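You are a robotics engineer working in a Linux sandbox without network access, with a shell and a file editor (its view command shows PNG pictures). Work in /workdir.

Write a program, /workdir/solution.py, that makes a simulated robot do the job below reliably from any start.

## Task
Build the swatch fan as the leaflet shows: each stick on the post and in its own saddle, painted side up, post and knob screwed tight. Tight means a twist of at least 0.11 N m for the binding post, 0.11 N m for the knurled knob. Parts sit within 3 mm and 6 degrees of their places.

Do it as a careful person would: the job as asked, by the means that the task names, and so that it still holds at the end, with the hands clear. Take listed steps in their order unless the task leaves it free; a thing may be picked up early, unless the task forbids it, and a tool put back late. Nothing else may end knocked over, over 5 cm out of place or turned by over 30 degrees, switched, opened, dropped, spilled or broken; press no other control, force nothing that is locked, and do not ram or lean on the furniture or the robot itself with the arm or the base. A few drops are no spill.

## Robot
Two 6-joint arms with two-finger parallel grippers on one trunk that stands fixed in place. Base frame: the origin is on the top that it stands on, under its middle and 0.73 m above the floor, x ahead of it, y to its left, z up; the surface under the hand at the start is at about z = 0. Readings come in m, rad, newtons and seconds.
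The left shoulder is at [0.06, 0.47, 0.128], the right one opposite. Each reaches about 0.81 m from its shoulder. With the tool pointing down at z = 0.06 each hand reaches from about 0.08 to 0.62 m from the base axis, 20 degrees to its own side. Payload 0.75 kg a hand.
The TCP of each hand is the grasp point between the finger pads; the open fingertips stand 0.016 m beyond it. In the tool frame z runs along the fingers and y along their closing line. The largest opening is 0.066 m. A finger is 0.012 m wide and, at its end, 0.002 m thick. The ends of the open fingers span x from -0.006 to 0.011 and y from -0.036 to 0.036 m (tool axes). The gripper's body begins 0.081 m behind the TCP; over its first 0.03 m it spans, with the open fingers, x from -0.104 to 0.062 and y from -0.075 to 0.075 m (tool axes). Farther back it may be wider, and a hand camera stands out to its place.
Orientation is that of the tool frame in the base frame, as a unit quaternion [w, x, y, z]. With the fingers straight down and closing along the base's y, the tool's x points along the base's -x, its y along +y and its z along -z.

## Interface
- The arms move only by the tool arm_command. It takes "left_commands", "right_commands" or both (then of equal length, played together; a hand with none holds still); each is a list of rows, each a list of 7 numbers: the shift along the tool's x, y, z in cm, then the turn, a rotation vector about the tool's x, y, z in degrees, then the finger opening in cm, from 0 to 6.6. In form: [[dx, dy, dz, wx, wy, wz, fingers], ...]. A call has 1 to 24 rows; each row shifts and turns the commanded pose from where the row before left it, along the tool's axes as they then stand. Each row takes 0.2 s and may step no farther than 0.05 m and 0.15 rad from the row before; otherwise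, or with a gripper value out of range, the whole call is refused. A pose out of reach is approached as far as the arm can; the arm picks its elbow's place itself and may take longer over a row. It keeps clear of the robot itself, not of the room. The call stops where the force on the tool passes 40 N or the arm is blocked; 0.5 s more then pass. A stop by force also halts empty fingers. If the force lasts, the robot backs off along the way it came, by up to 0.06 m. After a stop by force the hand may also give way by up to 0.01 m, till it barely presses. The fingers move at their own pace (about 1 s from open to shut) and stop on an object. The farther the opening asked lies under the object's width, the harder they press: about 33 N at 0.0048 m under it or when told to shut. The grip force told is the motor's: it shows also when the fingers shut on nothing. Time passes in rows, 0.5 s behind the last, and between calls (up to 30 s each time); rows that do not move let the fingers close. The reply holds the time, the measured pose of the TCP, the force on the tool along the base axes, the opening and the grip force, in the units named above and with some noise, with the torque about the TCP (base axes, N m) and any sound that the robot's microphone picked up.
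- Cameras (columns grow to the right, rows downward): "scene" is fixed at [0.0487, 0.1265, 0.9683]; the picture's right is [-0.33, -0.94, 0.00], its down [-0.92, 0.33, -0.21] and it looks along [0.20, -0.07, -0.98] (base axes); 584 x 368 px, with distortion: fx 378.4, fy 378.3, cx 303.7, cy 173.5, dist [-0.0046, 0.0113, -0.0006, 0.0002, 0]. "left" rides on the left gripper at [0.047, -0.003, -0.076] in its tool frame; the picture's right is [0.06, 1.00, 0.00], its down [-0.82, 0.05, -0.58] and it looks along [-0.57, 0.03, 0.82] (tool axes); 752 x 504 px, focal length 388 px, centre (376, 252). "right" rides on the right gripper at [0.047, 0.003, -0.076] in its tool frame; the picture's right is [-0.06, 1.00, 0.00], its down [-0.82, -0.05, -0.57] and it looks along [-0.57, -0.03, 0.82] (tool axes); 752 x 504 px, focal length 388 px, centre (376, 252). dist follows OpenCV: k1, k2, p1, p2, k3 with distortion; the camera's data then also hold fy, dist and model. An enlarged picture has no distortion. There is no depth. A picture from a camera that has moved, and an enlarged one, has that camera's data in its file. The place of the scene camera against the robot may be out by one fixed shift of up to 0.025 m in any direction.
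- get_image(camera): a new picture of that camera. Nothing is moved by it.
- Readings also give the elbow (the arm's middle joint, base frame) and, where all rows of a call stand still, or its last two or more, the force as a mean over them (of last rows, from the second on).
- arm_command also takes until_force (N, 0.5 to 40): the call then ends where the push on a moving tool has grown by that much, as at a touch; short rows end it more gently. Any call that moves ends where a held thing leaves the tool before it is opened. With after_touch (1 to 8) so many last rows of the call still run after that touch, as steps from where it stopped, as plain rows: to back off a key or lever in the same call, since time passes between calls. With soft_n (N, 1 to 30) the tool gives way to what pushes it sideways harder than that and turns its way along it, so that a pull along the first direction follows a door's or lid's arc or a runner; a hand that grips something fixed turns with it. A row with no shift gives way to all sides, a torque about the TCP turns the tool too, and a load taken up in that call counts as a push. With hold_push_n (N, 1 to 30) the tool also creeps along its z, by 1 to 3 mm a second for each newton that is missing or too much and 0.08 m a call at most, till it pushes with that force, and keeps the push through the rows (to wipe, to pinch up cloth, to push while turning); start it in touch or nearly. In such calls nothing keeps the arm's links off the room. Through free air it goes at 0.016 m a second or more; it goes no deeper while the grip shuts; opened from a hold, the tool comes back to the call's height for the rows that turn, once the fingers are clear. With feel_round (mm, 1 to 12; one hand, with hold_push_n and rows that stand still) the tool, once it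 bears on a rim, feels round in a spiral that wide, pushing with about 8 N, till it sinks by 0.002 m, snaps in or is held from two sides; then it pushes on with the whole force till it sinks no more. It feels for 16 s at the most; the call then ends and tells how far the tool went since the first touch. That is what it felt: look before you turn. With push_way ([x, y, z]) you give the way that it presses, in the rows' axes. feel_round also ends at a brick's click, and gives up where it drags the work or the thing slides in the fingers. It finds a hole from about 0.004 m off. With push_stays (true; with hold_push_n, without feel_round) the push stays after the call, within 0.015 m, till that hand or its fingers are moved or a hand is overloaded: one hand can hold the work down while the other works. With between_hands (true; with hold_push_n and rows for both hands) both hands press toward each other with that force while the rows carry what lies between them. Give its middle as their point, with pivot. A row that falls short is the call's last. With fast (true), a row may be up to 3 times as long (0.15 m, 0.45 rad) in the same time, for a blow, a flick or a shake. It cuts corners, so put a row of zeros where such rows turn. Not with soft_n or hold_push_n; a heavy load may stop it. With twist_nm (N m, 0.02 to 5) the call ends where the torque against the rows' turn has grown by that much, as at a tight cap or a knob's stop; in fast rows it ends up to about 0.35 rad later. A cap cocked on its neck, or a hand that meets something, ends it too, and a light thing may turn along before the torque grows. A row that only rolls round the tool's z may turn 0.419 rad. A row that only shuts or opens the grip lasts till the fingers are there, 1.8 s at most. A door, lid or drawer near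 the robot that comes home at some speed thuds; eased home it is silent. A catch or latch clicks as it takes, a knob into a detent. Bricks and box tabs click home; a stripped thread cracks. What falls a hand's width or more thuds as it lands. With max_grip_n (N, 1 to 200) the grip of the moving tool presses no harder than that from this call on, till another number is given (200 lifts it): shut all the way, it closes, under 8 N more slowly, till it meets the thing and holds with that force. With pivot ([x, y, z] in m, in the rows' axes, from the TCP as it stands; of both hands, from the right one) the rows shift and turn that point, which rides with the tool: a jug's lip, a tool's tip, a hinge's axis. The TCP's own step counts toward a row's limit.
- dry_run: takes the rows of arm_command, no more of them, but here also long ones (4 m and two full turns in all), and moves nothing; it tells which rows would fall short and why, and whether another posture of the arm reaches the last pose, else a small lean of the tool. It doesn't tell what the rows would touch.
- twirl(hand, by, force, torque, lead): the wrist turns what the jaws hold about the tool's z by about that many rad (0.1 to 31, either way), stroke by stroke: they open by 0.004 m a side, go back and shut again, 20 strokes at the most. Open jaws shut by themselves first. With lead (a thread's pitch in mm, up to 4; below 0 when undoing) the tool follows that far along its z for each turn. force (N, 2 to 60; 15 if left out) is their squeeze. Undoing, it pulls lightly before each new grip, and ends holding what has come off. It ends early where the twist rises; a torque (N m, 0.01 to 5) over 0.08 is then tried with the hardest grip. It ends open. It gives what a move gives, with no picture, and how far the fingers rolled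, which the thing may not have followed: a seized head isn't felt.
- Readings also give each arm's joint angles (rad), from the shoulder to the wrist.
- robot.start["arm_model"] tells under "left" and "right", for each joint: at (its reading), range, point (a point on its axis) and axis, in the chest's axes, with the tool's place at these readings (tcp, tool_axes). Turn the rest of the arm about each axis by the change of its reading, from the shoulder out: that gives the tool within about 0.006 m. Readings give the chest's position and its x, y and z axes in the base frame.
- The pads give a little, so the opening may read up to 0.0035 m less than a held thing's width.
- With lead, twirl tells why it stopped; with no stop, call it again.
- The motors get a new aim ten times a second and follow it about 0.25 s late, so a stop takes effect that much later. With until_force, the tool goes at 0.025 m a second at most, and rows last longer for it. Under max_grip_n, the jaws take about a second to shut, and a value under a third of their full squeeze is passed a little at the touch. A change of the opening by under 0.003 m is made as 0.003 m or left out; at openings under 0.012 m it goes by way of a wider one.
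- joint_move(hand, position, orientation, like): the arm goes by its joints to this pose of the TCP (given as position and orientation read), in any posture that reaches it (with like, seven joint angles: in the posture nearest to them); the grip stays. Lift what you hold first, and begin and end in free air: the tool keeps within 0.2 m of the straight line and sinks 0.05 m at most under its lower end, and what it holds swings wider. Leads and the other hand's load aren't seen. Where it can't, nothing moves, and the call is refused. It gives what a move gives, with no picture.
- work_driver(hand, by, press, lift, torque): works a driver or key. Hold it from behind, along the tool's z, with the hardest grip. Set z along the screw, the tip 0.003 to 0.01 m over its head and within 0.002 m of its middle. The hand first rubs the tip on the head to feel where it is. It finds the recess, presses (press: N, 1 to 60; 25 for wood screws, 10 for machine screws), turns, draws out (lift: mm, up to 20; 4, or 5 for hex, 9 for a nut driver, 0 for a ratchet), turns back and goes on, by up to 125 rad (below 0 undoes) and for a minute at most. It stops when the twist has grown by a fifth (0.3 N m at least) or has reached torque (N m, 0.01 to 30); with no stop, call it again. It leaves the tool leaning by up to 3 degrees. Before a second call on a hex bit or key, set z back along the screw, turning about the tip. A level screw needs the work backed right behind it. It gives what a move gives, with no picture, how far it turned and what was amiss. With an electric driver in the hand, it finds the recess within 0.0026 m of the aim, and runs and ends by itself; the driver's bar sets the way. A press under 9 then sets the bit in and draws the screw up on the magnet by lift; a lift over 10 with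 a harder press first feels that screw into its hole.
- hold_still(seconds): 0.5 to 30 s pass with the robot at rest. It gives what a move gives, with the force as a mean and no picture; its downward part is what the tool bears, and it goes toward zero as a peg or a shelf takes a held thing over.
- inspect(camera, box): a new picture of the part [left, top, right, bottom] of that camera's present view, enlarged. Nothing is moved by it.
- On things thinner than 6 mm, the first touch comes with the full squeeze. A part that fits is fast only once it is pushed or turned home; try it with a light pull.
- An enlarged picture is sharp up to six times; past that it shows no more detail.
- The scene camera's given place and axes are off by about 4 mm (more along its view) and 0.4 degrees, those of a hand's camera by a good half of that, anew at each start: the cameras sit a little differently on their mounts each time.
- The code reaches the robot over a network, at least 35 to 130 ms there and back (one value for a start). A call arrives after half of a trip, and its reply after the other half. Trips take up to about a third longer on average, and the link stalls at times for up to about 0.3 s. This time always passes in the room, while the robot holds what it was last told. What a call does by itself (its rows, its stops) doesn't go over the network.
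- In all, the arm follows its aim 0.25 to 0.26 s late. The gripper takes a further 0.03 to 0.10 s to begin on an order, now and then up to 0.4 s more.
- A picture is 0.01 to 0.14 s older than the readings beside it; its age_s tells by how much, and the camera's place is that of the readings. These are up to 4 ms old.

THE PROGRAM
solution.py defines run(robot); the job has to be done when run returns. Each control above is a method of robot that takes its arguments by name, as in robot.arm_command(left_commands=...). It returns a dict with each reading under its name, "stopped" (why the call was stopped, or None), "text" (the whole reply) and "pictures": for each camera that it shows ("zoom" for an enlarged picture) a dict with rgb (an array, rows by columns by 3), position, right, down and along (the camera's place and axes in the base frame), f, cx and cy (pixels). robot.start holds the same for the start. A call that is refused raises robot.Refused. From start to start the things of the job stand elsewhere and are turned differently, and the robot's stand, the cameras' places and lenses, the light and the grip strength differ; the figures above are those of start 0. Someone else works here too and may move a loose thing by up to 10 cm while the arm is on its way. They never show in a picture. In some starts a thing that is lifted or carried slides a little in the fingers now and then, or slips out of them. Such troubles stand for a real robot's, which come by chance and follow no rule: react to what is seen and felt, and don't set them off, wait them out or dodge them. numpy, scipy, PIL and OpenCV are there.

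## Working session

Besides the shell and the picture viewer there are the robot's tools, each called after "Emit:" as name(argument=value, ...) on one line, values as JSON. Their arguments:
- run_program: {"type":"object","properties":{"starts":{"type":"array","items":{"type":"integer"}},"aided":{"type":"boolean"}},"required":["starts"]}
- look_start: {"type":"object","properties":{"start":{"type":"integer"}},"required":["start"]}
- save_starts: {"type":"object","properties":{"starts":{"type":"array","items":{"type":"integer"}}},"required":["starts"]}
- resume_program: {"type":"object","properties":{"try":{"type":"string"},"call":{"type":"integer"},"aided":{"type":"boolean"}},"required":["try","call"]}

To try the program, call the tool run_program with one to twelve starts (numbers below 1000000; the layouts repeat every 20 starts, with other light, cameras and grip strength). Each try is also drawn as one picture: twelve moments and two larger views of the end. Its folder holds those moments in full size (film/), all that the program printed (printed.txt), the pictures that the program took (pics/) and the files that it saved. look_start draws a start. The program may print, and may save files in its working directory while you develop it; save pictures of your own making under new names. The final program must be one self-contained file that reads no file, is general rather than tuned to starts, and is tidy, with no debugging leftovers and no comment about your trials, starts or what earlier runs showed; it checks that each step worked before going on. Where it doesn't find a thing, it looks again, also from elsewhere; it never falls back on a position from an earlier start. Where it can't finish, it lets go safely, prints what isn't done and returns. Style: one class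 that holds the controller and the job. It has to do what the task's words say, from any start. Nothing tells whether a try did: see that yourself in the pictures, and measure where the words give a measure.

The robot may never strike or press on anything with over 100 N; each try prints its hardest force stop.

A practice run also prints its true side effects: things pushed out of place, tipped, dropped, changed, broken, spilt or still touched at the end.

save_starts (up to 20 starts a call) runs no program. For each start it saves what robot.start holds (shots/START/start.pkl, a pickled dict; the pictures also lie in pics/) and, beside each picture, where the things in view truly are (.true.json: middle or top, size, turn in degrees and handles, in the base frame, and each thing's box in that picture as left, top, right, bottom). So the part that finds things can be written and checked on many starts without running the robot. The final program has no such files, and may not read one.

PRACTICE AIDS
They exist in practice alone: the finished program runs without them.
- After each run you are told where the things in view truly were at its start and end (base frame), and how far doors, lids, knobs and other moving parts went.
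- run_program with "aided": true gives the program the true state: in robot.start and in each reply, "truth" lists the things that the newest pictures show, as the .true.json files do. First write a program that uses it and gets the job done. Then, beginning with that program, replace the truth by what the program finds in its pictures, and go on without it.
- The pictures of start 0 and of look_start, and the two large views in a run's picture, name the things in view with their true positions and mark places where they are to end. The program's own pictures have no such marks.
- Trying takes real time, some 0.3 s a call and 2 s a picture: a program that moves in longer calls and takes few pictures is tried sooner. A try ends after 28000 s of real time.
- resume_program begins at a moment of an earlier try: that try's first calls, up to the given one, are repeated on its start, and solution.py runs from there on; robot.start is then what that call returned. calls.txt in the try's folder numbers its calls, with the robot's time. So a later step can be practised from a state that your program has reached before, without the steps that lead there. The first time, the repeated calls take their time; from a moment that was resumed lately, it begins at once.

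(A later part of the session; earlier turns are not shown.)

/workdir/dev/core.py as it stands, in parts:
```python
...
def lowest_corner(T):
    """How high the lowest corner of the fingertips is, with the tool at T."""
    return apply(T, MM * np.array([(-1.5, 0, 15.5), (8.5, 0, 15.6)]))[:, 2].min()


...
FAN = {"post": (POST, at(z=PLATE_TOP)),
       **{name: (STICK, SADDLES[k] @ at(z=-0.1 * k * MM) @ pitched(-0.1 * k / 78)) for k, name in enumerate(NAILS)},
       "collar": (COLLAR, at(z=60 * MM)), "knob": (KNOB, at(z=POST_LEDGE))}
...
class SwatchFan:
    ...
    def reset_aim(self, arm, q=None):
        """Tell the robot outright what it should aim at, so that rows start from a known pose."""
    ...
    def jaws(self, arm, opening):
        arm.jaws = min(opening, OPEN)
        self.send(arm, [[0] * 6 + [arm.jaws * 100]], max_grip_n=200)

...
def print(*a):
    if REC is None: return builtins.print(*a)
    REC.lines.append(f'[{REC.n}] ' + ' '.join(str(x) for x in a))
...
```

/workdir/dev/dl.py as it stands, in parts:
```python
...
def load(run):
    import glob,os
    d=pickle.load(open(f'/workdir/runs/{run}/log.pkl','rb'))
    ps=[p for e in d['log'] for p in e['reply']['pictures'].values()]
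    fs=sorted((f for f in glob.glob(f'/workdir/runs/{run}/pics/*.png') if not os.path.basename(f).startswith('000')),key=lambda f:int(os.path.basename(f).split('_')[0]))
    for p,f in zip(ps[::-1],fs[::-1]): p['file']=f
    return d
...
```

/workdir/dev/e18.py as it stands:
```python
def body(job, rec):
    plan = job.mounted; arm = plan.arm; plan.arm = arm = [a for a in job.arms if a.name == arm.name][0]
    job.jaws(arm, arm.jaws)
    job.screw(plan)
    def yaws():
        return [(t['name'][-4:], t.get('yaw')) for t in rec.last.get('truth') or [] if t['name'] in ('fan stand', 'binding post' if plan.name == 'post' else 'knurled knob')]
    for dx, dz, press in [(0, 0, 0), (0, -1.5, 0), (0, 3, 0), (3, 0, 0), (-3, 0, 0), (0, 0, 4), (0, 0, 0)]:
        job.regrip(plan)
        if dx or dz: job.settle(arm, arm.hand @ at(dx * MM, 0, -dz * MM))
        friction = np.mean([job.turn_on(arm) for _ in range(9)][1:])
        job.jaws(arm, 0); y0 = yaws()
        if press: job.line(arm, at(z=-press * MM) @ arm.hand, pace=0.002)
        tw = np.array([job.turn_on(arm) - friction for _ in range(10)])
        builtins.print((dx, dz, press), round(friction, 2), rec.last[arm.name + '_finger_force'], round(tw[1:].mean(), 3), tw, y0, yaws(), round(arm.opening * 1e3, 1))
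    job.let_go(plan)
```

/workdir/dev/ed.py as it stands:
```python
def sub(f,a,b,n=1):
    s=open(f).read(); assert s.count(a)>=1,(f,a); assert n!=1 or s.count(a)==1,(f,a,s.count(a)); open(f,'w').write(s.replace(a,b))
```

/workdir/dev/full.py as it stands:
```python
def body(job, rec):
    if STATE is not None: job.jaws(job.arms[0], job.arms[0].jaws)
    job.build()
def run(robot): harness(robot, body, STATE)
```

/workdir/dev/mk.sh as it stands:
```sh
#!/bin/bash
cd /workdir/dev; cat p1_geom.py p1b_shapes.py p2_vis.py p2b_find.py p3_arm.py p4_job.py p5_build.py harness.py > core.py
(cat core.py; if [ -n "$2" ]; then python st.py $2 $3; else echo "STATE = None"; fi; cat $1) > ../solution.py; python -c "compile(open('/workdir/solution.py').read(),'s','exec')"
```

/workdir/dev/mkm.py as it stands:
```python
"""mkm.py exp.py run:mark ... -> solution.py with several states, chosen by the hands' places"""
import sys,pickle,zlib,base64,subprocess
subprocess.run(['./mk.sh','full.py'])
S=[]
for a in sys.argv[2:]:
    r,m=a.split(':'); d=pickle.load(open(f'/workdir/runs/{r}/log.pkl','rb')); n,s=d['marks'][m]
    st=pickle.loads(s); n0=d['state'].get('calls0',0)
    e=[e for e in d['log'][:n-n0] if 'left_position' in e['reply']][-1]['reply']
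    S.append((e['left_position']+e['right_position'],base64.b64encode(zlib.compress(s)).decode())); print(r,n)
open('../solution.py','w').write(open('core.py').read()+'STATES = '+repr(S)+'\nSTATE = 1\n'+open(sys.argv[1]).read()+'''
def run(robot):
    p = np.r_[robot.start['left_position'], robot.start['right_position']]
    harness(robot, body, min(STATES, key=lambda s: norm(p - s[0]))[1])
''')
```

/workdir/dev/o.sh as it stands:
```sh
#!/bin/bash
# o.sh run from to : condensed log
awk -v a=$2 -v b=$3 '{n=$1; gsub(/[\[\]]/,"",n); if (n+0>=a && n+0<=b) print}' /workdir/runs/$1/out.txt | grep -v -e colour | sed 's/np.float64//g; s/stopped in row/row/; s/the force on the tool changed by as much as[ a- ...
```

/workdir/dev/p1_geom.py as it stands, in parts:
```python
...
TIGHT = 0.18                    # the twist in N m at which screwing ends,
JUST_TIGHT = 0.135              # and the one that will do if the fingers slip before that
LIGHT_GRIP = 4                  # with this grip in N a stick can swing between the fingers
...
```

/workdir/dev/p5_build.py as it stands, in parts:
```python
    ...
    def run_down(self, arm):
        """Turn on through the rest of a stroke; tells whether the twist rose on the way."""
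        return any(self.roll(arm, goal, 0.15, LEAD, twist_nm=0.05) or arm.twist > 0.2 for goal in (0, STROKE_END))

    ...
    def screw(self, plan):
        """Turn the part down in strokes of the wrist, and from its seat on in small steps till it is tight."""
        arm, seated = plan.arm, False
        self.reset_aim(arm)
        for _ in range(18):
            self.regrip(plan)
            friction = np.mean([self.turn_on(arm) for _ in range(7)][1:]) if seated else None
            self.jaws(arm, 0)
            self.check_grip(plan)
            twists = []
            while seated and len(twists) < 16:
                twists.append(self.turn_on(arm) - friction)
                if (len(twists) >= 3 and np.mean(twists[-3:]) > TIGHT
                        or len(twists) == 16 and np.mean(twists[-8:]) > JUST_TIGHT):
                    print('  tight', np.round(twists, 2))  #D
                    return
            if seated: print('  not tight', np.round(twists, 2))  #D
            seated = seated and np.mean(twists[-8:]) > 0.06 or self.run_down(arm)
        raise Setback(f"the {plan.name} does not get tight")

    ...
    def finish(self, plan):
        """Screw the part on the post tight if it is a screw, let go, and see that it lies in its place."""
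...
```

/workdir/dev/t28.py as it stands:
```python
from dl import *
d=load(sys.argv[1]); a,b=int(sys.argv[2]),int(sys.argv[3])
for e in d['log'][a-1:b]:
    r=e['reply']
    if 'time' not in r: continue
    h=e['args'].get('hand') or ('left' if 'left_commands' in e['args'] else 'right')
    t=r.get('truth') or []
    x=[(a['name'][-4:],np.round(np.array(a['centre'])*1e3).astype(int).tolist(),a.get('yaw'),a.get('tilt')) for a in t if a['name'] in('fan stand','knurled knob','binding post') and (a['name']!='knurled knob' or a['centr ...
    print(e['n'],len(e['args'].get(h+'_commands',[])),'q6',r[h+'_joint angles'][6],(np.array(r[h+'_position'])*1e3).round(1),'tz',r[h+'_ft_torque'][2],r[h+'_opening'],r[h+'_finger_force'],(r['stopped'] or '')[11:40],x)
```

Emit:
resume_program(try="055_start1006", call=155, aided=true)

```text
start 1006: the program ran to its end; ended at 475 s after 173 calls; force stops 0; side effects: fan post is still touched; picture: runs/056_start1006/film.png
truly, at the start (base frame, m): swatch stick middle [0.201, -0.225, 0.018], turned -80.0 degrees; swatch stick middle [0.211, 0.254, 0.018], turned 90.0 degrees; swatch stick middle [0.305, -0.207, 0.018], turned -80.0 degrees; swatch stick middle [0.106, 0.253, 0.018], turned 90.0 degrees; swatch stick middle [0.13, -0.237, 0.018], turned -82.0 degrees; swatch stick middle [0.245, 0.255, 0.018], turned 91.0 degrees; swatch stick middle [0.234, -0.219, 0.018], turned -82.0 degrees; swatch stick middle [0.14, 0.253, 0.018], turned 91.0 degrees; swatch stick middle [0.166, -0.231, 0.018], turned -81.0 degrees; swatch stick middle [0.279, 0.255, 0.018], turned 92.0 degrees; swatch stick middle [0.174, 0.254, 0.018], turned 92.0 degrees; swatch stick middle [0.269, -0.213, 0.018], turned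 -81.0 degrees; spacer collar middle [0.334, -0.004, 0.005], turned 18.0 degrees; binding post middle [0.354, 0.344, 0.009], turned -67.0 degrees; knurled knob middle [0.126, -0.11, 0.007], turned -10.0 degrees; leaflet middle [0.533, -0.076, 0.133], turned -85.0 degrees
truly, at the end (base frame, m): swatch stick middle [0.201, -0.225, 0.018], turned -80.0 degrees; swatch stick middle [0.211, 0.254, 0.018], turned 90.0 degrees; swatch stick middle [0.305, -0.207, 0.018], turned -80.0 degrees; swatch stick middle [0.106, 0.253, 0.018], turned 90.0 degrees; swatch stick middle [0.13, -0.237, 0.018], turned -82.0 degrees; swatch stick middle [0.245, 0.255, 0.018], turned 91.0 degrees; swatch stick middle [0.234, -0.219, 0.018], turned -82.0 degrees; swatch stick middle [0.14, 0.253, 0.018], turned 91.0 degrees; swatch stick middle [0.166, -0.231, 0.018], turned -81.0 degrees; swatch stick middle [0.279, 0.255, 0.018], turned 92.0 degrees; swatch stick middle [0.174, 0.254, 0.018], turned 92.0 degrees; swatch stick middle [0.269, -0.213, 0.018], turned -81.0 degrees; spacer collar middle [0.334, -0.004, 0.005], turned 18.0 degrees; binding post middle [0.196, 0.018, 0.046], turned 63.0 degrees; knurled knob middle [0.126, -0.11, 0.007], turned -10.0 degrees; fan stand middle [0.226, 0.017, 0.032], turned -92.0 degrees
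(0, 0, 0) 0.14 21.1 0.139 [0.09 0.11 0.13 0.12 0.14 0.13 0.15 0.14 0.16 0.15] [('post', 63.0), ('tand', -91.0)] [('post', 62.0), ('tand', -91.0)] 24.5
(0, -1.5, 0) 0.12 20.5 0.177 [0.14 0.22 0.16 0.23 0.14 0.22 0.1  0.22 0.11 0.21] [('post', 62.0), ('tand', -91.0)] [('post', 62.0), ('tand', -91.0)] 24.5
(0, 3, 0) 0.14 21.1 0.078 [0.04 0.05 0.08 0.09 0.07 0.06 0.09 0.07 0.08 0.12] [('post', 62.0), ('tand', -91.0)] [('post', 62.0), ('tand', -92.0)] 24.5
lipped out of the fingers")
RuntimeError: a part has slipped out of the fingers

built 0 ['red', 'orange', 'yellow', 'green', 'teal', 'blue', 'purple', 'pink', 'brown', 'grey', 'white', 'black'] [] calls 173 cpu 1 MB 155
```

```bash
cd /workdir/dev; python - <<'E'
from ed import sub
sub('e18.py','[(0, 0, 0), (0, -1.5, 0), (0, 3, 0), (3, 0, 0), (-3, 0, 0), (0, 0, 4), (0, 0, 0)]','[(0, 0, 0), (-2, 0, 0), (-2, -1.5, 0), (0, -1.5, 0), (-3.5, -1.5, 0), (0, -3, 0), (-2, -3, 0), (0, 0, 3), (0, 0, 0)]')
sub('e18.py',"tw, y0, yaws(),","tw.max().round(2), [y for _, y in y0 + yaws()], round(lowest_corner(arm.hand) * 1e3, 1),")
E
python mkm.py e18.py 055_start1006:post_on 055_start1004:post_on 055_start1006:knob_on 055_start1000:knob_on
```

```text
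055_start1006 155
055_start1004 163
055_start1006 881
055_start1000 873
```

Emit:
resume_program(try="055_start1006", call=155, aided=true)

```text
start 1006: the program ran to its end; ended at 615 s after 339 calls; force stops 0; side effects: fan post is still touched; picture: runs/057_start1006/film.png
truly, at the start (base frame, m): swatch stick middle [0.201, -0.225, 0.018], turned -80.0 degrees; swatch stick middle [0.211, 0.254, 0.018], turned 90.0 degrees; swatch stick middle [0.305, -0.207, 0.018], turned -80.0 degrees; swatch stick middle [0.106, 0.253, 0.018], turned 90.0 degrees; swatch stick middle [0.13, -0.237, 0.018], turned -82.0 degrees; swatch stick middle [0.245, 0.255, 0.018], turned 91.0 degrees; swatch stick middle [0.234, -0.219, 0.018], turned -82.0 degrees; swatch stick middle [0.14, 0.253, 0.018], turned 91.0 degrees; swatch stick middle [0.166, -0.231, 0.018], turned -81.0 degrees; swatch stick middle [0.279, 0.255, 0.018], turned 92.0 degrees; swatch stick middle [0.174, 0.254, 0.018], turned 92.0 degrees; swatch stick middle [0.269, -0.213, 0.018], turned -81.0 degrees; spacer collar middle [0.334, -0.004, 0.005], turned 18.0 degrees; binding post middle [0.354, 0.344, 0.009], turned -67.0 degrees; knurled knob middle [0.126, -0.11, 0.007], turned -10.0 degrees; leaflet middle [0.533, -0.076, 0.133], turned -85.0 degrees
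truly, at the end (base frame, m): swatch stick middle [0.201, -0.225, 0.018], turned -80.0 degrees; swatch stick middle [0.305, -0.207, 0.018], turned -80.0 degrees; swatch stick middle [0.106, 0.253, 0.018], turned 90.0 degrees; swatch stick middle [0.13, -0.237, 0.018], turned -82.0 degrees; swatch stick middle [0.245, 0.255, 0.018], turned 91.0 degrees; swatch stick middle [0.234, -0.219, 0.018], turned -82.0 degrees; swatch stick middle [0.14, 0.253, 0.018], turned 91.0 degrees; swatch stick middle [0.166, -0.231, 0.018], turned -81.0 degrees; swatch stick middle [0.279, 0.255, 0.018], turned 92.0 degrees; swatch stick middle [0.269, -0.213, 0.018], turned -81.0 degrees; spacer collar middle [0.334, -0.004, 0.005], turned 18.0 degrees; binding post middle [0.193, 0.023, 0.046], turned 54.0 degrees; knurled knob middle [0.126, -0.11, 0.007], turned -10.0 degrees; fan stand middle [0.223, 0.021, 0.032], turned -95.0 degrees; stick rest middle [0.217, -0.22, 0.008], turned -81.0 degrees; stick rest middle [0.193, 0.252, 0.008], turned -89.0 degrees
(0, 0, 0) 0.1 20.9 0.113 0.22 [61.0, -93.0, 61.0, -93.0] 18.3 22.9
(-2, 0, 0) 0.11 21.1 0.141 0.16 [62.0, -93.0, 62.0, -93.0] 17.1 24.5
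(-2, -1.5, 0) 0.12 21.1 0.118 0.17 [62.0, -93.0, 59.0, -95.0] 15.6 24.5
(0, -1.5, 0) 0.17 20.9 0.116 0.18 [59.0, -95.0, 59.0, -95.0] 13.6 24.5
(-3.5, -1.5, 0) 0.24 21.2 0.139 0.29 [59.0, -95.0, 55.0, -95.0] 13.7 24.2
lipped out of the fingers")
RuntimeError: a part has slipped out of the fingers

built 0 ['red', 'orange', 'yellow', 'green', 'teal', 'blue', 'purple', 'pink', 'brown', 'grey', 'white', 'black'] [] calls 339 cpu 2 MB 185
```

Emit:
resume_program(try="055_start1004", call=163, aided=true)

```text
start 1004: the program ran to its end; ended at 492 s after 221 calls; force stops 0; side effects: fan post is still touched; picture: runs/058_start1004/film.png
truly, at the start (base frame, m): swatch stick middle [0.126, -0.192, 0.018], turned -102.0 degrees; swatch stick middle [0.206, 0.25, 0.018], turned 75.0 degrees; swatch stick middle [0.228, -0.216, 0.018], turned -102.0 degrees; swatch stick middle [0.104, 0.274, 0.018], turned 75.0 degrees; swatch stick middle [0.056, -0.176, 0.018], turned -104.0 degrees; swatch stick middle [0.239, 0.242, 0.018], turned 76.0 degrees; swatch stick middle [0.158, -0.2, 0.018], turned -104.0 degrees; swatch stick middle [0.137, 0.266, 0.018], turned 76.0 degrees; swatch stick middle [0.091, -0.184, 0.018], turned -103.0 degrees; swatch stick middle [0.272, 0.234, 0.018], turned 77.0 degrees; swatch stick middle [0.17, 0.258, 0.018], turned 77.0 degrees; swatch stick middle [0.193, -0.208, 0.018], turned -103.0 degrees; spacer collar middle [0.333, -0.222, 0.005], turned -15.0 degrees; binding post middle [0.442, 0.293, 0.008], turned 151.0 degrees; knurled knob middle [0.357, -0.046, 0.007], turned 59.0 degrees; leaflet middle [0.497, 0.004, 0.133], turned -92.0 degrees
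truly, at the end (base frame, m): swatch stick middle [0.126, -0.192, 0.018], turned -102.0 degrees; swatch stick middle [0.206, 0.25, 0.018], turned 75.0 degrees; swatch stick middle [0.228, -0.216, 0.018], turned -102.0 degrees; swatch stick middle [0.104, 0.274, 0.018], turned 75.0 degrees; swatch stick middle [0.056, -0.176, 0.018], turned -104.0 degrees; swatch stick middle [0.239, 0.242, 0.018], turned 76.0 degrees; swatch stick middle [0.158, -0.2, 0.018], turned -104.0 degrees; swatch stick middle [0.137, 0.266, 0.018], turned 76.0 degrees; swatch stick middle [0.091, -0.184, 0.018], turned -103.0 degrees; swatch stick middle [0.272, 0.234, 0.018], turned 77.0 degrees; swatch stick middle [0.17, 0.258, 0.018], turned 77.0 degrees; swatch stick middle [0.193, -0.208, 0.018], turned -103.0 degrees; spacer collar middle [0.333, -0.222, 0.005], turned -15.0 degrees; binding post middle [0.192, 0.025, 0.046], turned -29.0 degrees; knurled knob middle [0.357, -0.046, 0.007], turned 59.0 degrees; fan stand middle [0.222, 0.022, 0.032], turned -97.0 degrees
(0, 0, 0) 0.1 32.9 0.22 0.26 [-23.0, -91.0, -23.0, -91.0] 14.8 24.3
(-2, 0, 0) 0.09 33.2 0.223 0.28 [-24.0, -92.0, -25.0, -93.0] 15.6 24.3
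(-2, -1.5, 0) 0.1 33.1 0.234 0.29 [-25.0, -93.0, -26.0, -94.0] 14.7 24.3
(0, -1.5, 0) 0.12 33.5 0.17 0.21 [-26.0, -94.0, -27.0, -95.0] 13.8 24.3
(-3.5, -1.5, 0) 0.12 33.4 0.176 0.26 [-27.0, -95.0, -29.0, -97.0] 14.8 24.0
lipped out of the fingers")
RuntimeError: a part has slipped out of the fingers

built 0 ['red', 'orange', 'yellow', 'green', 'teal', 'blue', 'purple', 'pink', 'brown', 'grey', 'white', 'black'] [] calls 221 cpu 2 MB 182
```

Emit:
resume_program(try="055_start1006", call=881, aided=true)

```text
start 1006: the program ran to its end; ended at 1646 s after 377 calls; force stops 0; side effects: none; picture: runs/059_start1006/film.png
truly, at the start (base frame, m): swatch stick middle [0.201, -0.225, 0.018], turned -80.0 degrees; swatch stick middle [0.211, 0.254, 0.018], turned 90.0 degrees; swatch stick middle [0.305, -0.207, 0.018], turned -80.0 degrees; swatch stick middle [0.106, 0.253, 0.018], turned 90.0 degrees; swatch stick middle [0.13, -0.237, 0.018], turned -82.0 degrees; swatch stick middle [0.245, 0.255, 0.018], turned 91.0 degrees; swatch stick middle [0.234, -0.219, 0.018], turned -82.0 degrees; swatch stick middle [0.14, 0.253, 0.018], turned 91.0 degrees; swatch stick middle [0.166, -0.231, 0.018], turned -81.0 degrees; swatch stick middle [0.279, 0.255, 0.018], turned 92.0 degrees; swatch stick middle [0.174, 0.254, 0.018], turned 92.0 degrees; swatch stick middle [0.269, -0.213, 0.018], turned -81.0 degrees; spacer collar middle [0.334, -0.004, 0.005], turned 18.0 degrees; binding post middle [0.354, 0.344, 0.009], turned -67.0 degrees; knurled knob middle [0.126, -0.11, 0.007], turned -10.0 degrees; leaflet middle [0.533, -0.076, 0.133], turned -85.0 degrees
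truly, at the end (base frame, m): swatch stick middle [0.197, 0.063, 0.027], turned 84.0 degrees; swatch stick middle [0.211, 0.061, 0.03], turned 70.0 degrees; swatch stick middle [0.223, 0.054, 0.033], turned 55.0 degrees; swatch stick middle [0.235, 0.044, 0.036], turned 42.0 degrees; swatch stick middle [0.243, 0.032, 0.039], turned 27.0 degrees; swatch stick middle [0.249, 0.018, 0.042], turned 13.0 degrees; swatch stick middle [0.25, 0.004, 0.045], turned -1.0 degrees; swatch stick middle [0.248, -0.011, 0.048], turned -15.0 degrees; swatch stick middle [0.243, -0.024, 0.051], turned -29.0 degrees; swatch stick middle [0.234, -0.036, 0.055], turned -43.0 degrees; swatch stick middle [0.223, -0.045, 0.058], turned -57.0 degrees; swatch stick middle [0.209, -0.052, 0.061], turned -70.0 degrees; spacer collar middle [0.189, 0.005, 0.064], turned 36.0 degrees; binding post middle [0.19, 0.004, 0.046], turned 65.0 degrees; knurled knob middle [0.19, 0.004, 0.078], turned 2.0 degrees; fan stand middle [0.22, 0.008, 0.032], turned -84.0 degrees
(0, 0, 0) 0.13 20.6 0.144 0.2 [6.0, -90.0, 4.0, -90.0] 71.3 25.1
(-2, 0, 0) 0.11 20.8 0.191 0.24 [4.0, -89.0, 2.0, -89.0] 73.3 25.1
(-2, -1.5, 0) 0.13 21.3 0.144 0.18 [2.0, -88.0, 1.0, -88.0] 72.8 25.1
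(0, -1.5, 0) 0.11 21.1 0.159 0.2 [1.0, -88.0, 1.0, -88.0] 71.4 25.1
(-3.5, -1.5, 0) 0.12 21.2 0.161 0.22 [2.0, -88.0, 3.0, -87.0] 72.4 24.5
(0, -3, 0) 0.09 21.2 0.201 0.24 [3.0, -87.0, 3.0, -87.0] 65.9 25.1
(-2, -3, 0) 0.12 21.0 0.163 0.26 [3.0, -86.0, 3.0, -86.0] 70.2 25.1
(0, 0, 3) 0.13 21.1 0.125 0.19 [3.0, -86.0, 3.0, -86.0] 75.1 24.8
(0, 0, 0) 0.12 20.8 0.183 0.24 [3.0, -86.0, 0.0, -86.0] 72.8 25.1
built 14 ['red', 'orange', 'yellow', 'green', 'teal', 'blue', 'purple', 'pink', 'brown', 'grey', 'white', 'black'] [] calls 377 cpu 3 MB 172
```

```bash
cd /workdir/dev; python - <<'E'
from ed import sub
f='p5_build.py'
sub(f,'''        """Turn the part down in strokes of the wrist, and from its seat on in small steps till it is tight."""
        arm, seated = plan.arm, False
        self.reset_aim(arm)
        for _ in range(18):
''','''        """Turn the part down in strokes of the wrist, and from its seat on in small steps till it is tight.

        Where the fingers slip first, they try new grips, asking a little less each time."""
        arm, seated, borne = plan.arm, False, []
        self.reset_aim(arm)
        for _ in range(22):
''')
sub(f,'''                if (len(twists) >= 3 and np.mean(twists[-3:]) > TIGHT
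                        or len(twists) == 16 and np.mean(twists[-8:]) > JUST_TIGHT):
                    print('  tight', np.round(twists, 2))  #D
                    return
            if seated: print('  not tight', np.round(twists, 2))  #D
            seated = seated and np.mean(twists[-8:]) > 0.06 or self.run_down(arm)
''','''                if len(twists) >= 3 and np.mean(twists[-3:]) > TIGHT:
                    print('  tight', np.round(twists, 2))  #D
                    return
            if seated: print('  not tight', np.round(twists, 2))  #D
            if seated and np.mean(twists[-8:]) > 0.06:
                borne.append(np.mean(twists[-8:]))
                if max(borne) > max(TIGHT - 0.015 * len(borne), JUST_TIGHT):
                    return
            else:
                seated = self.run_down(arm)
''')
sub('p1_geom.py','JUST_TIGHT = 0.135              # and the one that will do if the fingers slip before that','JUST_TIGHT = 0.125              # and the least that will do if the fingers keep slipping before that')
E
grep -n "def screw" -A32 p5_build.py; cat > one2.py <<'E'
def body(job, rec):
    plan = job.mounted; plan.arm = arm = [a for a in job.arms if a.name == plan.arm.name][0]
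    job.jaws(arm, arm.jaws)
    job.finish(plan)
    builtins.print([l for l in rec.lines if 'tight' in l])
E
python mkm.py one2.py 055_start1006:post_on
```

```text
447:    def screw(self, plan):
448-        """Turn the part down in strokes of the wrist, and from its seat on in small steps till it is tight.
449-
450-        Where the fingers slip first, they try new grips, asking a little less each time."""
451-        arm, seated, borne = plan.arm, False, []
452-        self.reset_aim(arm)
453-        for _ in range(22):
454-            self.regrip(plan)
455-            friction = np.mean([self.turn_on(arm) for _ in range(7)][1:]) if seated else None
456-            self.jaws(arm, 0)
457-            self.check_grip(plan)
458-            twists = []
459-            while seated and len(twists) < 16:
460-                twists.append(self.turn_on(arm) - friction)
461-                if len(twists) >= 3 and np.mean(twists[-3:]) > TIGHT:
462-                    print('  tight', np.round(twists, 2))  #D
463-                    return
464-            if seated: print('  not tight', np.round(twists, 2))  #D
465-            if seated and np.mean(twists[-8:]) > 0.06:
466-                borne.append(np.mean(twists[-8:]))
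467-                if max(borne) > max(TIGHT - 0.015 * len(borne), JUST_TIGHT):
468-                    return
469-            else:
470-                seated = self.run_down(arm)
471-        raise Setback(f"the {plan.name} does not get tight")
472-
473-    def look_at_place(self, plan, stand):
474-        """Find the stand, and on it the part that should be near its place; gives the part's fit."""
475-        view, seat = self.look(plan.arm), FAN[plan.name][1]
476-        if plan.shape is not STICK:
477-            seat = seat @ at(yaw=yaw_of(inverse(stand) @ plan.arm.hand @ FINGERS_DOWN))
478-        turns = range(-16, 5, 4) if plan.name in SCREWS else (0,)
479-        stand = self.find_fan(view, stand, 8 * MM, placed(plan.shape, stand @ seat), turns)
055_start1006 155
```

Emit:
resume_program(try="055_start1006", call=155, aided=true)

```text
start 1006: the program ran to its end; ended at 369 s after 48 calls; force stops 0; side effects: fan post is still touched; picture: runs/060_start1006/film.png
truly, at the start (base frame, m): swatch stick middle [0.201, -0.225, 0.018], turned -80.0 degrees; swatch stick middle [0.211, 0.254, 0.018], turned 90.0 degrees; swatch stick middle [0.305, -0.207, 0.018], turned -80.0 degrees; swatch stick middle [0.106, 0.253, 0.018], turned 90.0 degrees; swatch stick middle [0.13, -0.237, 0.018], turned -82.0 degrees; swatch stick middle [0.245, 0.255, 0.018], turned 91.0 degrees; swatch stick middle [0.234, -0.219, 0.018], turned -82.0 degrees; swatch stick middle [0.14, 0.253, 0.018], turned 91.0 degrees; swatch stick middle [0.166, -0.231, 0.018], turned -81.0 degrees; swatch stick middle [0.279, 0.255, 0.018], turned 92.0 degrees; swatch stick middle [0.174, 0.254, 0.018], turned 92.0 degrees; swatch stick middle [0.269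, -0.213, 0.018], turned -81.0 degrees; spacer collar middle [0.334, -0.004, 0.005], turned 18.0 degrees; binding post middle [0.354, 0.344, 0.009], turned -67.0 degrees; knurled knob middle [0.126, -0.11, 0.007], turned -10.0 degrees; leaflet middle [0.533, -0.076, 0.133], turned -85.0 degrees
truly, at the end (base frame, m): swatch stick middle [0.201, -0.225, 0.018], turned -80.0 degrees; swatch stick middle [0.211, 0.254, 0.018], turned 90.0 degrees; swatch stick middle [0.305, -0.207, 0.018], turned -80.0 degrees; swatch stick middle [0.106, 0.253, 0.018], turned 90.0 degrees; swatch stick middle [0.13, -0.237, 0.018], turned -82.0 degrees; swatch stick middle [0.245, 0.255, 0.018], turned 91.0 degrees; swatch stick middle [0.234, -0.219, 0.018], turned -82.0 degrees; swatch stick middle [0.14, 0.253, 0.018], turned 91.0 degrees; swatch stick middle [0.166, -0.231, 0.018], turned -81.0 degrees; swatch stick middle [0.279, 0.255, 0.018], turned 92.0 degrees; swatch stick middle [0.174, 0.254, 0.018], turned 92.0 degrees; swatch stick middle [0.269, -0.213, 0.018], turned -81.0 degrees; spacer collar middle [0.334, -0.004, 0.005], turned 18.0 degrees; binding post middle [0.196, 0.019, 0.046], turned 56.0 degrees; knurled knob middle [0.126, -0.11, 0.007], turned -10.0 degrees; fan stand middle [0.226, 0.017, 0.032], turned -95.0 degrees
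lipped out of the fingers")
RuntimeError: a part has slipped out of the fingers

built 0 ['red', 'orange', 'yellow', 'green', 'teal', 'blue', 'purple', 'pink', 'brown', 'grey', 'white', 'black'] [] calls 48 cpu 1 MB 148
```

```bash
cd /workdir/dev; ./o.sh 060_start1006 0 60 160 | tail -22; python t28.py 060_start1006 8 48 | cut -c1-190
```

```text
 File "solution.py", line 1928, in harness
 try: body(job, rec)
 ~~~~^^^^^^^^^^
 File "solution.py", line 1947, in body
 job.finish(plan)
 ~~~~~~~~~~^^^^^^
 File "solution.py", line 1722, in finish
 self.screw(plan)
 ~~~~~~~~~~^^^^^^
 File "solution.py", line 1697, in screw
 seated = self.run_down(arm)
 File "solution.py", line 1667, in run_down
 return any(self.roll(arm, goal, 0.15, LEAD, twist_nm=0.05) or arm.twist > 0.2 for goal in (0, STROKE_END))
 File "solution.py", line 1667, in <genexpr>
 return any(self.roll(arm, goal, 0.15, LEAD, twist_nm=0.05) or arm.twist > 0.2 for goal in (0, STROKE_END))
 ~~~~~~~~~^^^^^^^^^^^^^^^^^^^^^^^^^^^^^^^^^^^^^^
 File "solution.py", line 1070, in roll
 return self.send(arm, [row] * count, **options)
 ~~~~~~~~~^^^^^^^^^^^^^^^^^^^^^^^^^^^^^^^
 File "solution.py", line 939, in send
 raise Setback("a part has slipped out of the fingers")
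RuntimeError: a part has slipped out of the fingers
8 18 q6 -2.587 [195.   12.8  29.4] tz 0.09 0.0242 20.7  [('post', [195, 16, 48], 107.0, 0), ('tand', [225, 16, 32], -91.0, 0)]
9 1 q6 -2.595 [194.7  12.7  29.5] tz 0.07 0.0394 0.1  [('post', [195, 16, 48], 106.0, 0), ('tand', [225, 16, 32], -91.0, 0)]
10 13 q6 2.583 [194.5  12.5  29.9] tz -0.08 0.0394 0.0  [('post', [195, 16, 48], 106.0, 0), ('tand', [225, 16, 32], -91.0, 0)]
12 1 q6 2.601 [194.7  11.5  30. ] tz 0.03 0.0242 20.9  [('post', [195, 16, 48], 106.0, 0), ('tand', [225, 16, 32], -91.0, 0)]
13 18 q6 0.009 [194.8  14.   29.7] tz 0.19 0.0242 20.9  [('post', [195, 16, 48], -42.0, 0), ('tand', [225, 16, 32], -91.0, 0)]
14 18 q6 -2.585 [195.7  13.6  29.5] tz 0.09 0.0242 20.6  [('post', [194, 18, 47], 170.0, 0), ('tand', [224, 17, 32], -92.0, 0)]
15 1 q6 -2.594 [195.3  13.4  29.6] tz 0.05 0.0391 0.1  [('post', [194, 18, 47], 170.0, 0), ('tand', [224, 17, 32], -92.0, 0)]
16 13 q6 2.59 [195.7  12.   30.2] tz -0.08 0.0391 0.1  [('post', [194, 18, 47], 170.0, 0), ('tand', [224, 17, 32], -92.0, 0)]
18 1 q6 2.597 [194.2  12.5  31.4] tz 0.03 0.0391 0.0  [('post', [194, 18, 47], 170.0, 0), ('tand', [224, 17, 32], -92.0, 0)]
19 1 q6 2.59 [194.3  13.1  30.2] tz 0.16 0.0391 0.1  [('post', [194, 18, 47], 170.0, 0), ('tand', [224, 17, 32], -92.0, 0)]
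20 1 q6 2.588 [194.4  13.1  29.4] tz 0.01 0.0391 0.0  [('post', [194, 18, 47], 170.0, 0), ('tand', [224, 17, 32], -92.0, 0)]
21 1 q6 2.588 [194.2  13.9  29.5] tz -0.03 0.0391 0.0  [('post', [194, 18, 47], 170.0, 0), ('tand', [224, 17, 32], -92.0, 0)]
23 1 q6 2.594 [194.8  14.8  28.4] tz -0.07 0.0245 21.0  [('post', [194, 18, 47], 170.0, 0), ('tand', [224, 17, 32], -92.0, 0)]
24 18 q6 0.009 [194.3  15.8  28.5] tz 0.11 0.0245 21.1  [('post', [193, 20, 47], 22.0, 0), ('tand', [223, 18, 32], -93.0, 0)]
25 18 q6 -2.583 [193.7  16.8  28.1] tz 0.14 0.0245 20.8  [('post', [193, 20, 47], -126.0, 0), ('tand', [223, 18, 32], -93.0, 0)]
26 1 q6 -2.599 [193.1  17.3  28.2] tz 0.06 0.0394 0.1  [('post', [193, 20, 47], -126.0, 0), ('tand', [223, 18, 32], -93.0, 0)]
27 13 q6 2.585 [193.2  15.2  28.7] tz -0.11 0.0394 0.1  [('post', [193, 20, 47], -126.0, 0), ('tand', [223, 18, 32], -93.0, 0)]
29 1 q6 2.59 [192.7  15.1  27.4] tz 0.05 0.0394 0.0  [('post', [193, 20, 47], -126.0, 0), ('tand', [223, 18, 32], -93.0, 0)]
30 1 q6 2.585 [193.   14.8  27.1] tz 0.14 0.0394 0.0  [('post', [193, 20, 47], -126.0, 0), ('tand', [223, 18, 32], -93.0, 0)]
31 1 q6 2.583 [193.   14.8  27.2] tz 0.13 0.0394 0.1  [('post', [193, 20, 47], -126.0, 0), ('tand', [223, 18, 32], -93.0, 0)]
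32 1 q6 2.583 [192.5  16.9  27.3] tz 0.09 0.0394 0.0  [('post', [193, 20, 47], -126.0, 0), ('tand', [223, 18, 32], -93.0, 0)]
33 1 q6 2.583 [192.8  16.8  27.5] tz -0.1 0.0394 0.0  [('post', [193, 20, 47], -126.0, 0), ('tand', [223, 18, 32], -93.0, 0)]
34 1 q6 2.583 [193.5  16.3  27.7] tz -0.06 0.0394 0.1  [('post', [193, 20, 47], -126.0, 0), ('tand', [223, 18, 32], -93.0, 0)]
36 1 q6 2.585 [193.9  15.3  27.7] tz -0.06 0.0242 20.8  [('post', [193, 20, 47], -126.0, 0), ('tand', [223, 18, 32], -93.0, 0)]
37 18 q6 0.012 [193.6  17.3  27.6] tz 0.18 0.0242 21.7  [('post', [193, 20, 46], 87.0, 0), ('tand', [223, 18, 32], -93.0, 0)]
38 18 q6 -2.59 [196.4  15.9  28. ] tz 0.16 0.0242 20.8  [('post', [192, 22, 46], 57.0, 0), ('tand', [222, 19, 32], -95.0, 0)]
39 1 q6 -2.595 [196.4  16.7  28.3] tz 0.14 0.0391 0.0  [('post', [192, 22, 46], 57.0, 0), ('tand', [222, 19, 32], -95.0, 0)]
40 13 q6 2.581 [196.3  16.2  28.4] tz -0.15 0.0391 0.0  [('post', [192, 22, 46], 57.0, 0), ('tand', [222, 19, 32], -95.0, 0)]
42 1 q6 2.587 [194.3  17.6  30.8] tz 0.1 0.0391 0.0  [('post', [192, 22, 46], 57.0, 0), ('tand', [222, 19, 32], -95.0, 0)]
43 1 q6 2.587 [193.4  17.   30.6] tz 0.1 0.0391 0.0  [('post', [192, 22, 46], 57.0, 0), ('tand', [222, 19, 32], -95.0, 0)]
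44 1 q6 2.585 [193.1  18.2  28.7] tz 0.13 0.0391 0.1  [('post', [192, 22, 46], 57.0, 0), ('tand', [222, 19, 32], -95.0, 0)]
46 1 q6 2.585 [192.9  17.9  28.7] tz 0.16 0.0242 20.8  [('post', [192, 22, 46], 57.0, 0), ('tand', [222, 19, 32], -95.0, 0)]
47 18 q6 1.262 [179.7  16.6  28.9] tz -0.04 0.0 16.2 row 10 (left hand): the held  [('post', [196, 19, 46], 56.0, 0), ('tand', [226, 17, 32], -95.0, 0)]
48 0 q6 1.262 [179.6  16.8  28.9] tz -0.03 0.0 16.1  [('post', [196, 19, 46], 56.0, 0), ('tand', [226, 17, 32], -95.0, 0)]
```

```bash
cd /workdir/dev; grep -h regrip /workdir/runs/060_start1006/out.txt | sed 's/   */ /g'; for s in 1006 1004 1000 1010 1007; do echo $s; grep -h -e regrip -e 'sight post' -e 'sight knob' /workdir/runs/055_start$s/out.txt | sed 's/[][]/ /g' | awk '/regrip/{printf "%s:%.1f(%.1f) ", $1,$12,$6} /sight/{printf "S "} END{print ""}'; done; sed -n '/def regrip/,/def run_down/p' p5_build.py
```

```text
[5] regrip 0.48 [-0.24 0.51 -0.95 -0.15 -0.17 -0. ] [-0.57 -0.74 15.83]
[11] regrip 0.51 [ 0.15 0.7 -0.98 -0.15 -0.15 -0. ] [-0.85 -0.53 15.9 ]
[17] regrip 0.48 [ 1.6 -1.63 -0.84 0. 0.04 0. ] [-1.56 0.93 16.28]
[22] regrip 0.48 [-0. 0.33 -0.2 -0.19 0.02 0.04] [-1.57 0.68 16.28]
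[28] regrip 0.5 [ 1.18 0.51 -1.19 -0.12 0.08 0. ] [-2.21 3.11 14.45]
[35] regrip 0.49 [ 0.21 0.43 -0.73 -0.05 0.02 0.09] [-2.12 3.25 13.99]
[41] regrip 0.51 [ 0.83 -3.76 -0.35 0.16 0.23 -0. ] [-3.26 4.89 14.87]
[45] regrip 0.48 [-0.18 -0.11 -1.06 -0.03 0.11 -0.01] [-3.23 4.94 14.58]
1006
S S S S S 159:16.0(-0.9) 165:15.9(-1.1) 171:16.1(-0.8) 177:15.2(-1.8) 183:16.5(-1.1) 189:15.2(-1.8) 274:12.5(-0.7) 280:13.6(0.2) S S S S 885:77.3(-1.1) 889:77.3(0.1) 895:76.6(-0.9) 897:76.4(-0.4) 903:75.8(-1.6) 907:75.8(-0.7) 913:75.2(-2.8) 919:75.1(0.8) 925:73.8(1.0) 928:73.9(-0.4) 934:73.5(-1.2) 940:73.2(-0.8) 946:72.3(-0.7) 950:72.5(-0.6) 956:71.5(-0.6) 962:71.4(0.4) 964:71.5(0.9) 
1004
S S S S S S 167:16.1(-1.1) 173:16.3(-0.7) 179:16.0(-1.2) 185:15.0(-2.2) 190:14.1(-0.8) 197:12.9(-1.8) 202:12.7(-0.0) 229:14.3(-0.3) 232:13.3(-1.1) S S S S 827:77.5(-0.5) 831:77.3(-0.4) 837:76.6(-1.7) 842:76.5(-0.3) 848:75.9(-1.1) 851:75.8(0.9) 857:74.8(0.8) 862:74.8(-0.9) 868:74.2(-0.2) 873:74.0(-1.0) 879:73.3(-0.6) 885:72.5(-0.6) 891:71.9(-0.7) 897:71.7(-1.0) 
1000
S S S S S S 163:15.6(-1.5) 168:15.8(0.2) 174:15.0(0.9) 180:13.9(0.7) 186:13.2(0.7) 250:12.3(-0.0) 253:13.0(1.1) 259:13.1(0.5) S S S S S S 878:77.1(0.6) 885:77.6(0.8) 891:76.6(-1.3) 897:76.2(-1.5) 903:76.1(-0.4) 909:75.2(-0.7) 911:75.1(-0.7) 917:74.1(0.1) 923:73.0(-0.4) 927:73.3(0.1) 933:72.9(-0.6) 938:72.7(-1.1) 944:72.1(-1.1) 948:71.8(-1.2) 954:71.7(-1.3) 
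1010
S S S S S 191:15.2(-0.3) 193:15.5(0.6) 199:14.6(-0.3) 205:14.3(-2.3) 208:14.2(-0.2) 214:13.0(0.6) 220:13.2(-0.9) 227:12.6(-1.1) S S S S 863:78.1(-1.2) 866:77.1(-0.5) 872:77.6(-2.1) 874:77.3(-0.8) 880:76.8(-3.9) 884:76.5(0.5) 890:75.2(0.4) 896:74.4(0.8) 902:74.0(0.6) 908:72.8(1.4) 915:72.9(-1.0) 921:72.4(-1.4) 928:72.0(-0.5) 934:72.1(-0.5) 938:72.2(-0.8) 
1007
S S S S S 194:16.4(-1.3) 200:15.6(-1.8) 202:15.3(-0.1) 208:13.9(-0.2) 214:13.4(-0.2) 221:12.7(-0.6) S S S S 834:77.6(-1.4) 840:77.0(-2.0) 846:76.5(-2.7) 853:75.8(-0.9) 859:75.3(-0.4) 864:75.0(-0.4) 870:74.3(-0.1) 873:74.0(-0.5) 879:73.4(-1.2) 884:73.2(-0.2) 890:72.7(-1.3) 896:72.6(-0.9) 902:71.7(-2.6) 908:71.7(-1.1) 914:71.5(-0.8) 
    def regrip(self, plan):
        """Open, turn the wrist back and centre the fingers on the part that is being screwed."""
        arm = plan.arm
        self.jaws(arm, plan.opening)
        T = arm.hand @ inverse(SCREW_GRIP)
        if abs(T[2, :2]).max() > 2 * DEG:
            self.settle(arm, at(*T[:3, 3], yaw_of(T)) @ SCREW_GRIP, 1.0 * MM)
        self.roll(arm, -STROKE_END, 0.41)
        T = at(*T[:3, 3], yaw_of(arm.hand @ inverse(SCREW_GRIP)))
        for _ in range(3):
            fit = fit_shape(self.look(arm), plan.shape, T, level(2 * MM, 2 * MM, 0.1 * DEG), 5 * MM)
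            T, miss = fit.T, local_step(fit.T @ SCREW_GRIP, arm.hand)
            print('  regrip', round(fit.score, 2), miss / U6, (T[:3, 3] - self.stand[:3, 3]) / MM)  #D
            REC.log[-1]['fits'] = [(plan.name, fit.T)]  #D
            if fit.score < 0.22:
                raise Setback(f"the {plan.name} is not on its thread")
            if norm(miss[:3] * (1, 1, 0.5)) < 1.2 * MM:
                break
            self.settle(arm, at(*T[:3, 3], yaw_of(T)) @ SCREW_GRIP)

    def run_down(self, arm):
```

```bash
cd /workdir/dev; python - <<'E'
from dl import *
import re
for s in range(1000,1012):
    d=load(f'055_start{s}'); L=open(f'/workdir/runs/055_start{s}/out.txt').read().split('\n'); out=[]
    for name in 'post','knob':
        n,st=d['marks'][name+'_on']; p=pickle.loads(st)['mounted']; n2=d['marks'][name][0]
        rg=[l for l in L if 'regrip' in l and n<int(l[1:l.index(']')])<n2]
        v=[float(x) for x in re.findall(r'-?\d+\.?\d*',rg[-1])]
        out.append((name,'stand z',round(p.stand[2,3]*1e3,1),'last fit - seat',round(v[-1]-(p.stand@FAN[name][1])[2,3]*1e3,1),'tips above seat',round(v[-1]-v[4]+2-(p.stand@FAN[name][1])[2,3]*1e3,1)))
    builtins.print(s,*[' '.join(map(str,o)) for o in out],sep=' | ')
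E
```

```text
1000 | post stand z 0.2 last fit - seat 0.9 tips above seat 2.5 | knob stand z 0.3 last fit - seat 0.5 tips above seat 3.8
1001 | post stand z 1.4 last fit - seat 1.9 tips above seat 4.4 | knob stand z -0.2 last fit - seat 0.6 tips above seat 2.1
1002 | post stand z -0.1 last fit - seat 0.7 tips above seat 2.7 | knob stand z 0.8 last fit - seat -0.3 tips above seat 1.4
1003 | post stand z 1.1 last fit - seat 0.5 tips above seat 3.9 | knob stand z 0.4 last fit - seat 1.1 tips above seat 5.0
1004 | post stand z 0.2 last fit - seat 1.2 tips above seat 4.3 | knob stand z -0.1 last fit - seat 0.8 tips above seat 3.8
1005 | post stand z 0.3 last fit - seat 0.9 tips above seat 3.3 | knob stand z 0.5 last fit - seat -0.0 tips above seat 2.8
1006 | post stand z 0.4 last fit - seat 1.1 tips above seat 2.9 | knob stand z 0.1 last fit - seat 0.3 tips above seat 1.4
1007 | post stand z 0.6 last fit - seat 0.1 tips above seat 2.7 | knob stand z 0.1 last fit - seat 0.4 tips above seat 3.3
1008 | post stand z 0.5 last fit - seat 0.5 tips above seat 2.6 | knob stand z 0.3 last fit - seat 0.1 tips above seat 1.6
1009 | post stand z -0.5 last fit - seat 1.2 tips above seat 3.8 | knob stand z -0.2 last fit - seat 0.4 tips above seat 2.7
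1010 | post stand z 0.1 last fit - seat 0.6 tips above seat 3.6 | knob stand z 0.9 last fit - seat 0.3 tips above seat 3.1
1011 | post stand z 0.4 last fit - seat 0.5 tips above seat 3.8 | knob stand z 0.0 last fit - seat 0.3 tips above seat 2.7
```

```bash
cd /workdir/dev; ls; wc -l p*.py; grep -n "def " p5_build.py
```

```text
bak8
cand.pkl
cl.py
core.py
db.pkl
dl.py
drops.pkl
e1.py
e10.py
e11.py
e12.py
e13.py
e14.py
e15.py
e16.py
e17.py
e18.py
e2.py
e3.py
e4.py
e5.py
e6.py
e7.py
e8.py
e9.py
ed.py
face.pkl
final.py
full.py
harness.py
head.txt
ins.pkl
mk.sh
mkm.py
o.sh
one.py
one2.py
p1_geom.py
p1b_shapes.py
p1b_v6.py
p2_vis.py
p2b_find.py
p2b_v6.py
p2b_v7.py
p3_arm.py
p4_job.py
p4_v5.py
p5_build.py
p5_old.py
p5_v2.py
p5_v3.py
p5_v4.py
p5_v5.py
p5_v6.py
p5_v7.py
poses.pkl
posts.pkl
scan.pkl
sf.py
sh.py
sight.pkl
st.py
sticks.pkl
t1.py
t10.py
t11.py
t12.py
t13.py
t14.py
t15.py
t16.py
t17.py
t18.py
t19.py
t2.py
t20.py
t21.py
t22.py
t23.py
t24.py
t25.py
t26.py
t27.py
t28.py
t29.py
t3.py
t30.py
t31.py
t32.py
t33.py
t34.py
t35.py
t36.py
t37.py
t37b.py
t38.py
t39.py
t4.py
t40.py
t41.py
t42.py
t43.py
t44.py
t45.py
t46.py
t47.py
t48.py
t49.py
t5.py
t50.py
t51.py
t52.py
t53.py
t54.py
t55.py
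t56.py
t57.py
t58.py
t59.py
t6.py
t60.py
t61.py
t62.py
t63.py
t64.py
t65.py
t66.py
t67.py
t68.py
t69.py
t7.py
t70.py
t71.py
t72.py
t73.py
t74.py
t75.py
t8.py
t9.py
tall.pkl
tr.py
tx.py
   144 p1_geom.py
   136 p1b_shapes.py
   127 p1b_v6.py
   269 p2_vis.py
   240 p2b_find.py
   182 p2b_v6.py
   236 p2b_v7.py
   106 p3_arm.py
   332 p4_job.py
   308 p4_v5.py
   647 p5_build.py
   395 p5_old.py
   459 p5_v2.py
   517 p5_v3.py
   572 p5_v4.py
   576 p5_v5.py
   594 p5_v6.py
   594 p5_v7.py
  6434 total
4:    def fan_shape(self):
8:    def columns(self, without=None, later=False):
24:    def find_stand(self, views):
33:    def find_loose_parts(self, plan, views):
46:    def take_stock(self, views):
59:    def survey_if_need_be(self):
66:    def merit(self, arm, T, opening, columns):
82:    def best_of(self, arm, poses, grip, opening, columns):
86:    def plan(self, name, grips, places, later=False, squeeze=0.0):
106:    def next_step(self, name, shape, T):
117:    def free_places(self, name, shape, count=10):
138:    def handy_places(self, name, shape):
150:    def plan_relay(self, name, places, must):
172:    def locate(self, plan, T, off_by):
189:    def approach(self, plan):
196:    def take(self, plan):
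225:    def way_out(self, shape, T):
235:    def check_grip(plan):
239:    def let_go(self, plan):
244:    def set_down(self, plan):
262:    def relay(self, plan):
270:    def lay_flat(self, name):
281:    def topple(self, name):
295:    def lies_face_down(self, name):
308:    def turn_over(self, name):
312:        def merit(arm, T):
336:    def find_fan(self, view, guess, off_by, screens, turns=(0,)):
338:        def attempt(turn, reach):
350:    def observe(self, plan, off_by=3 * MM):
365:    def lined_up(plan, height):
369:    def ease_past(self, plan, edge, miss):
393:    def lower_to_seat(self, plan):
403:    def thread(self, plan):
418:    def regrip(self, plan):
438:    def run_down(self, arm):
442:    def turn_on(self, arm):
447:    def screw(self, plan):
473:    def look_at_place(self, plan, stand):
491:    def finish(self, plan):
501:    def take_up_again(self, plan):
516:    def in_the_way(self, name, margin):
524:    def make_ready(self, name, early=False):
548:    def clear_the_way(self):
555:    def fit(self, name):
579:    def inspect_fan(self):
591:    def recover(self):
611:    def persist(self, step, *details):
627:    def build(self):
```

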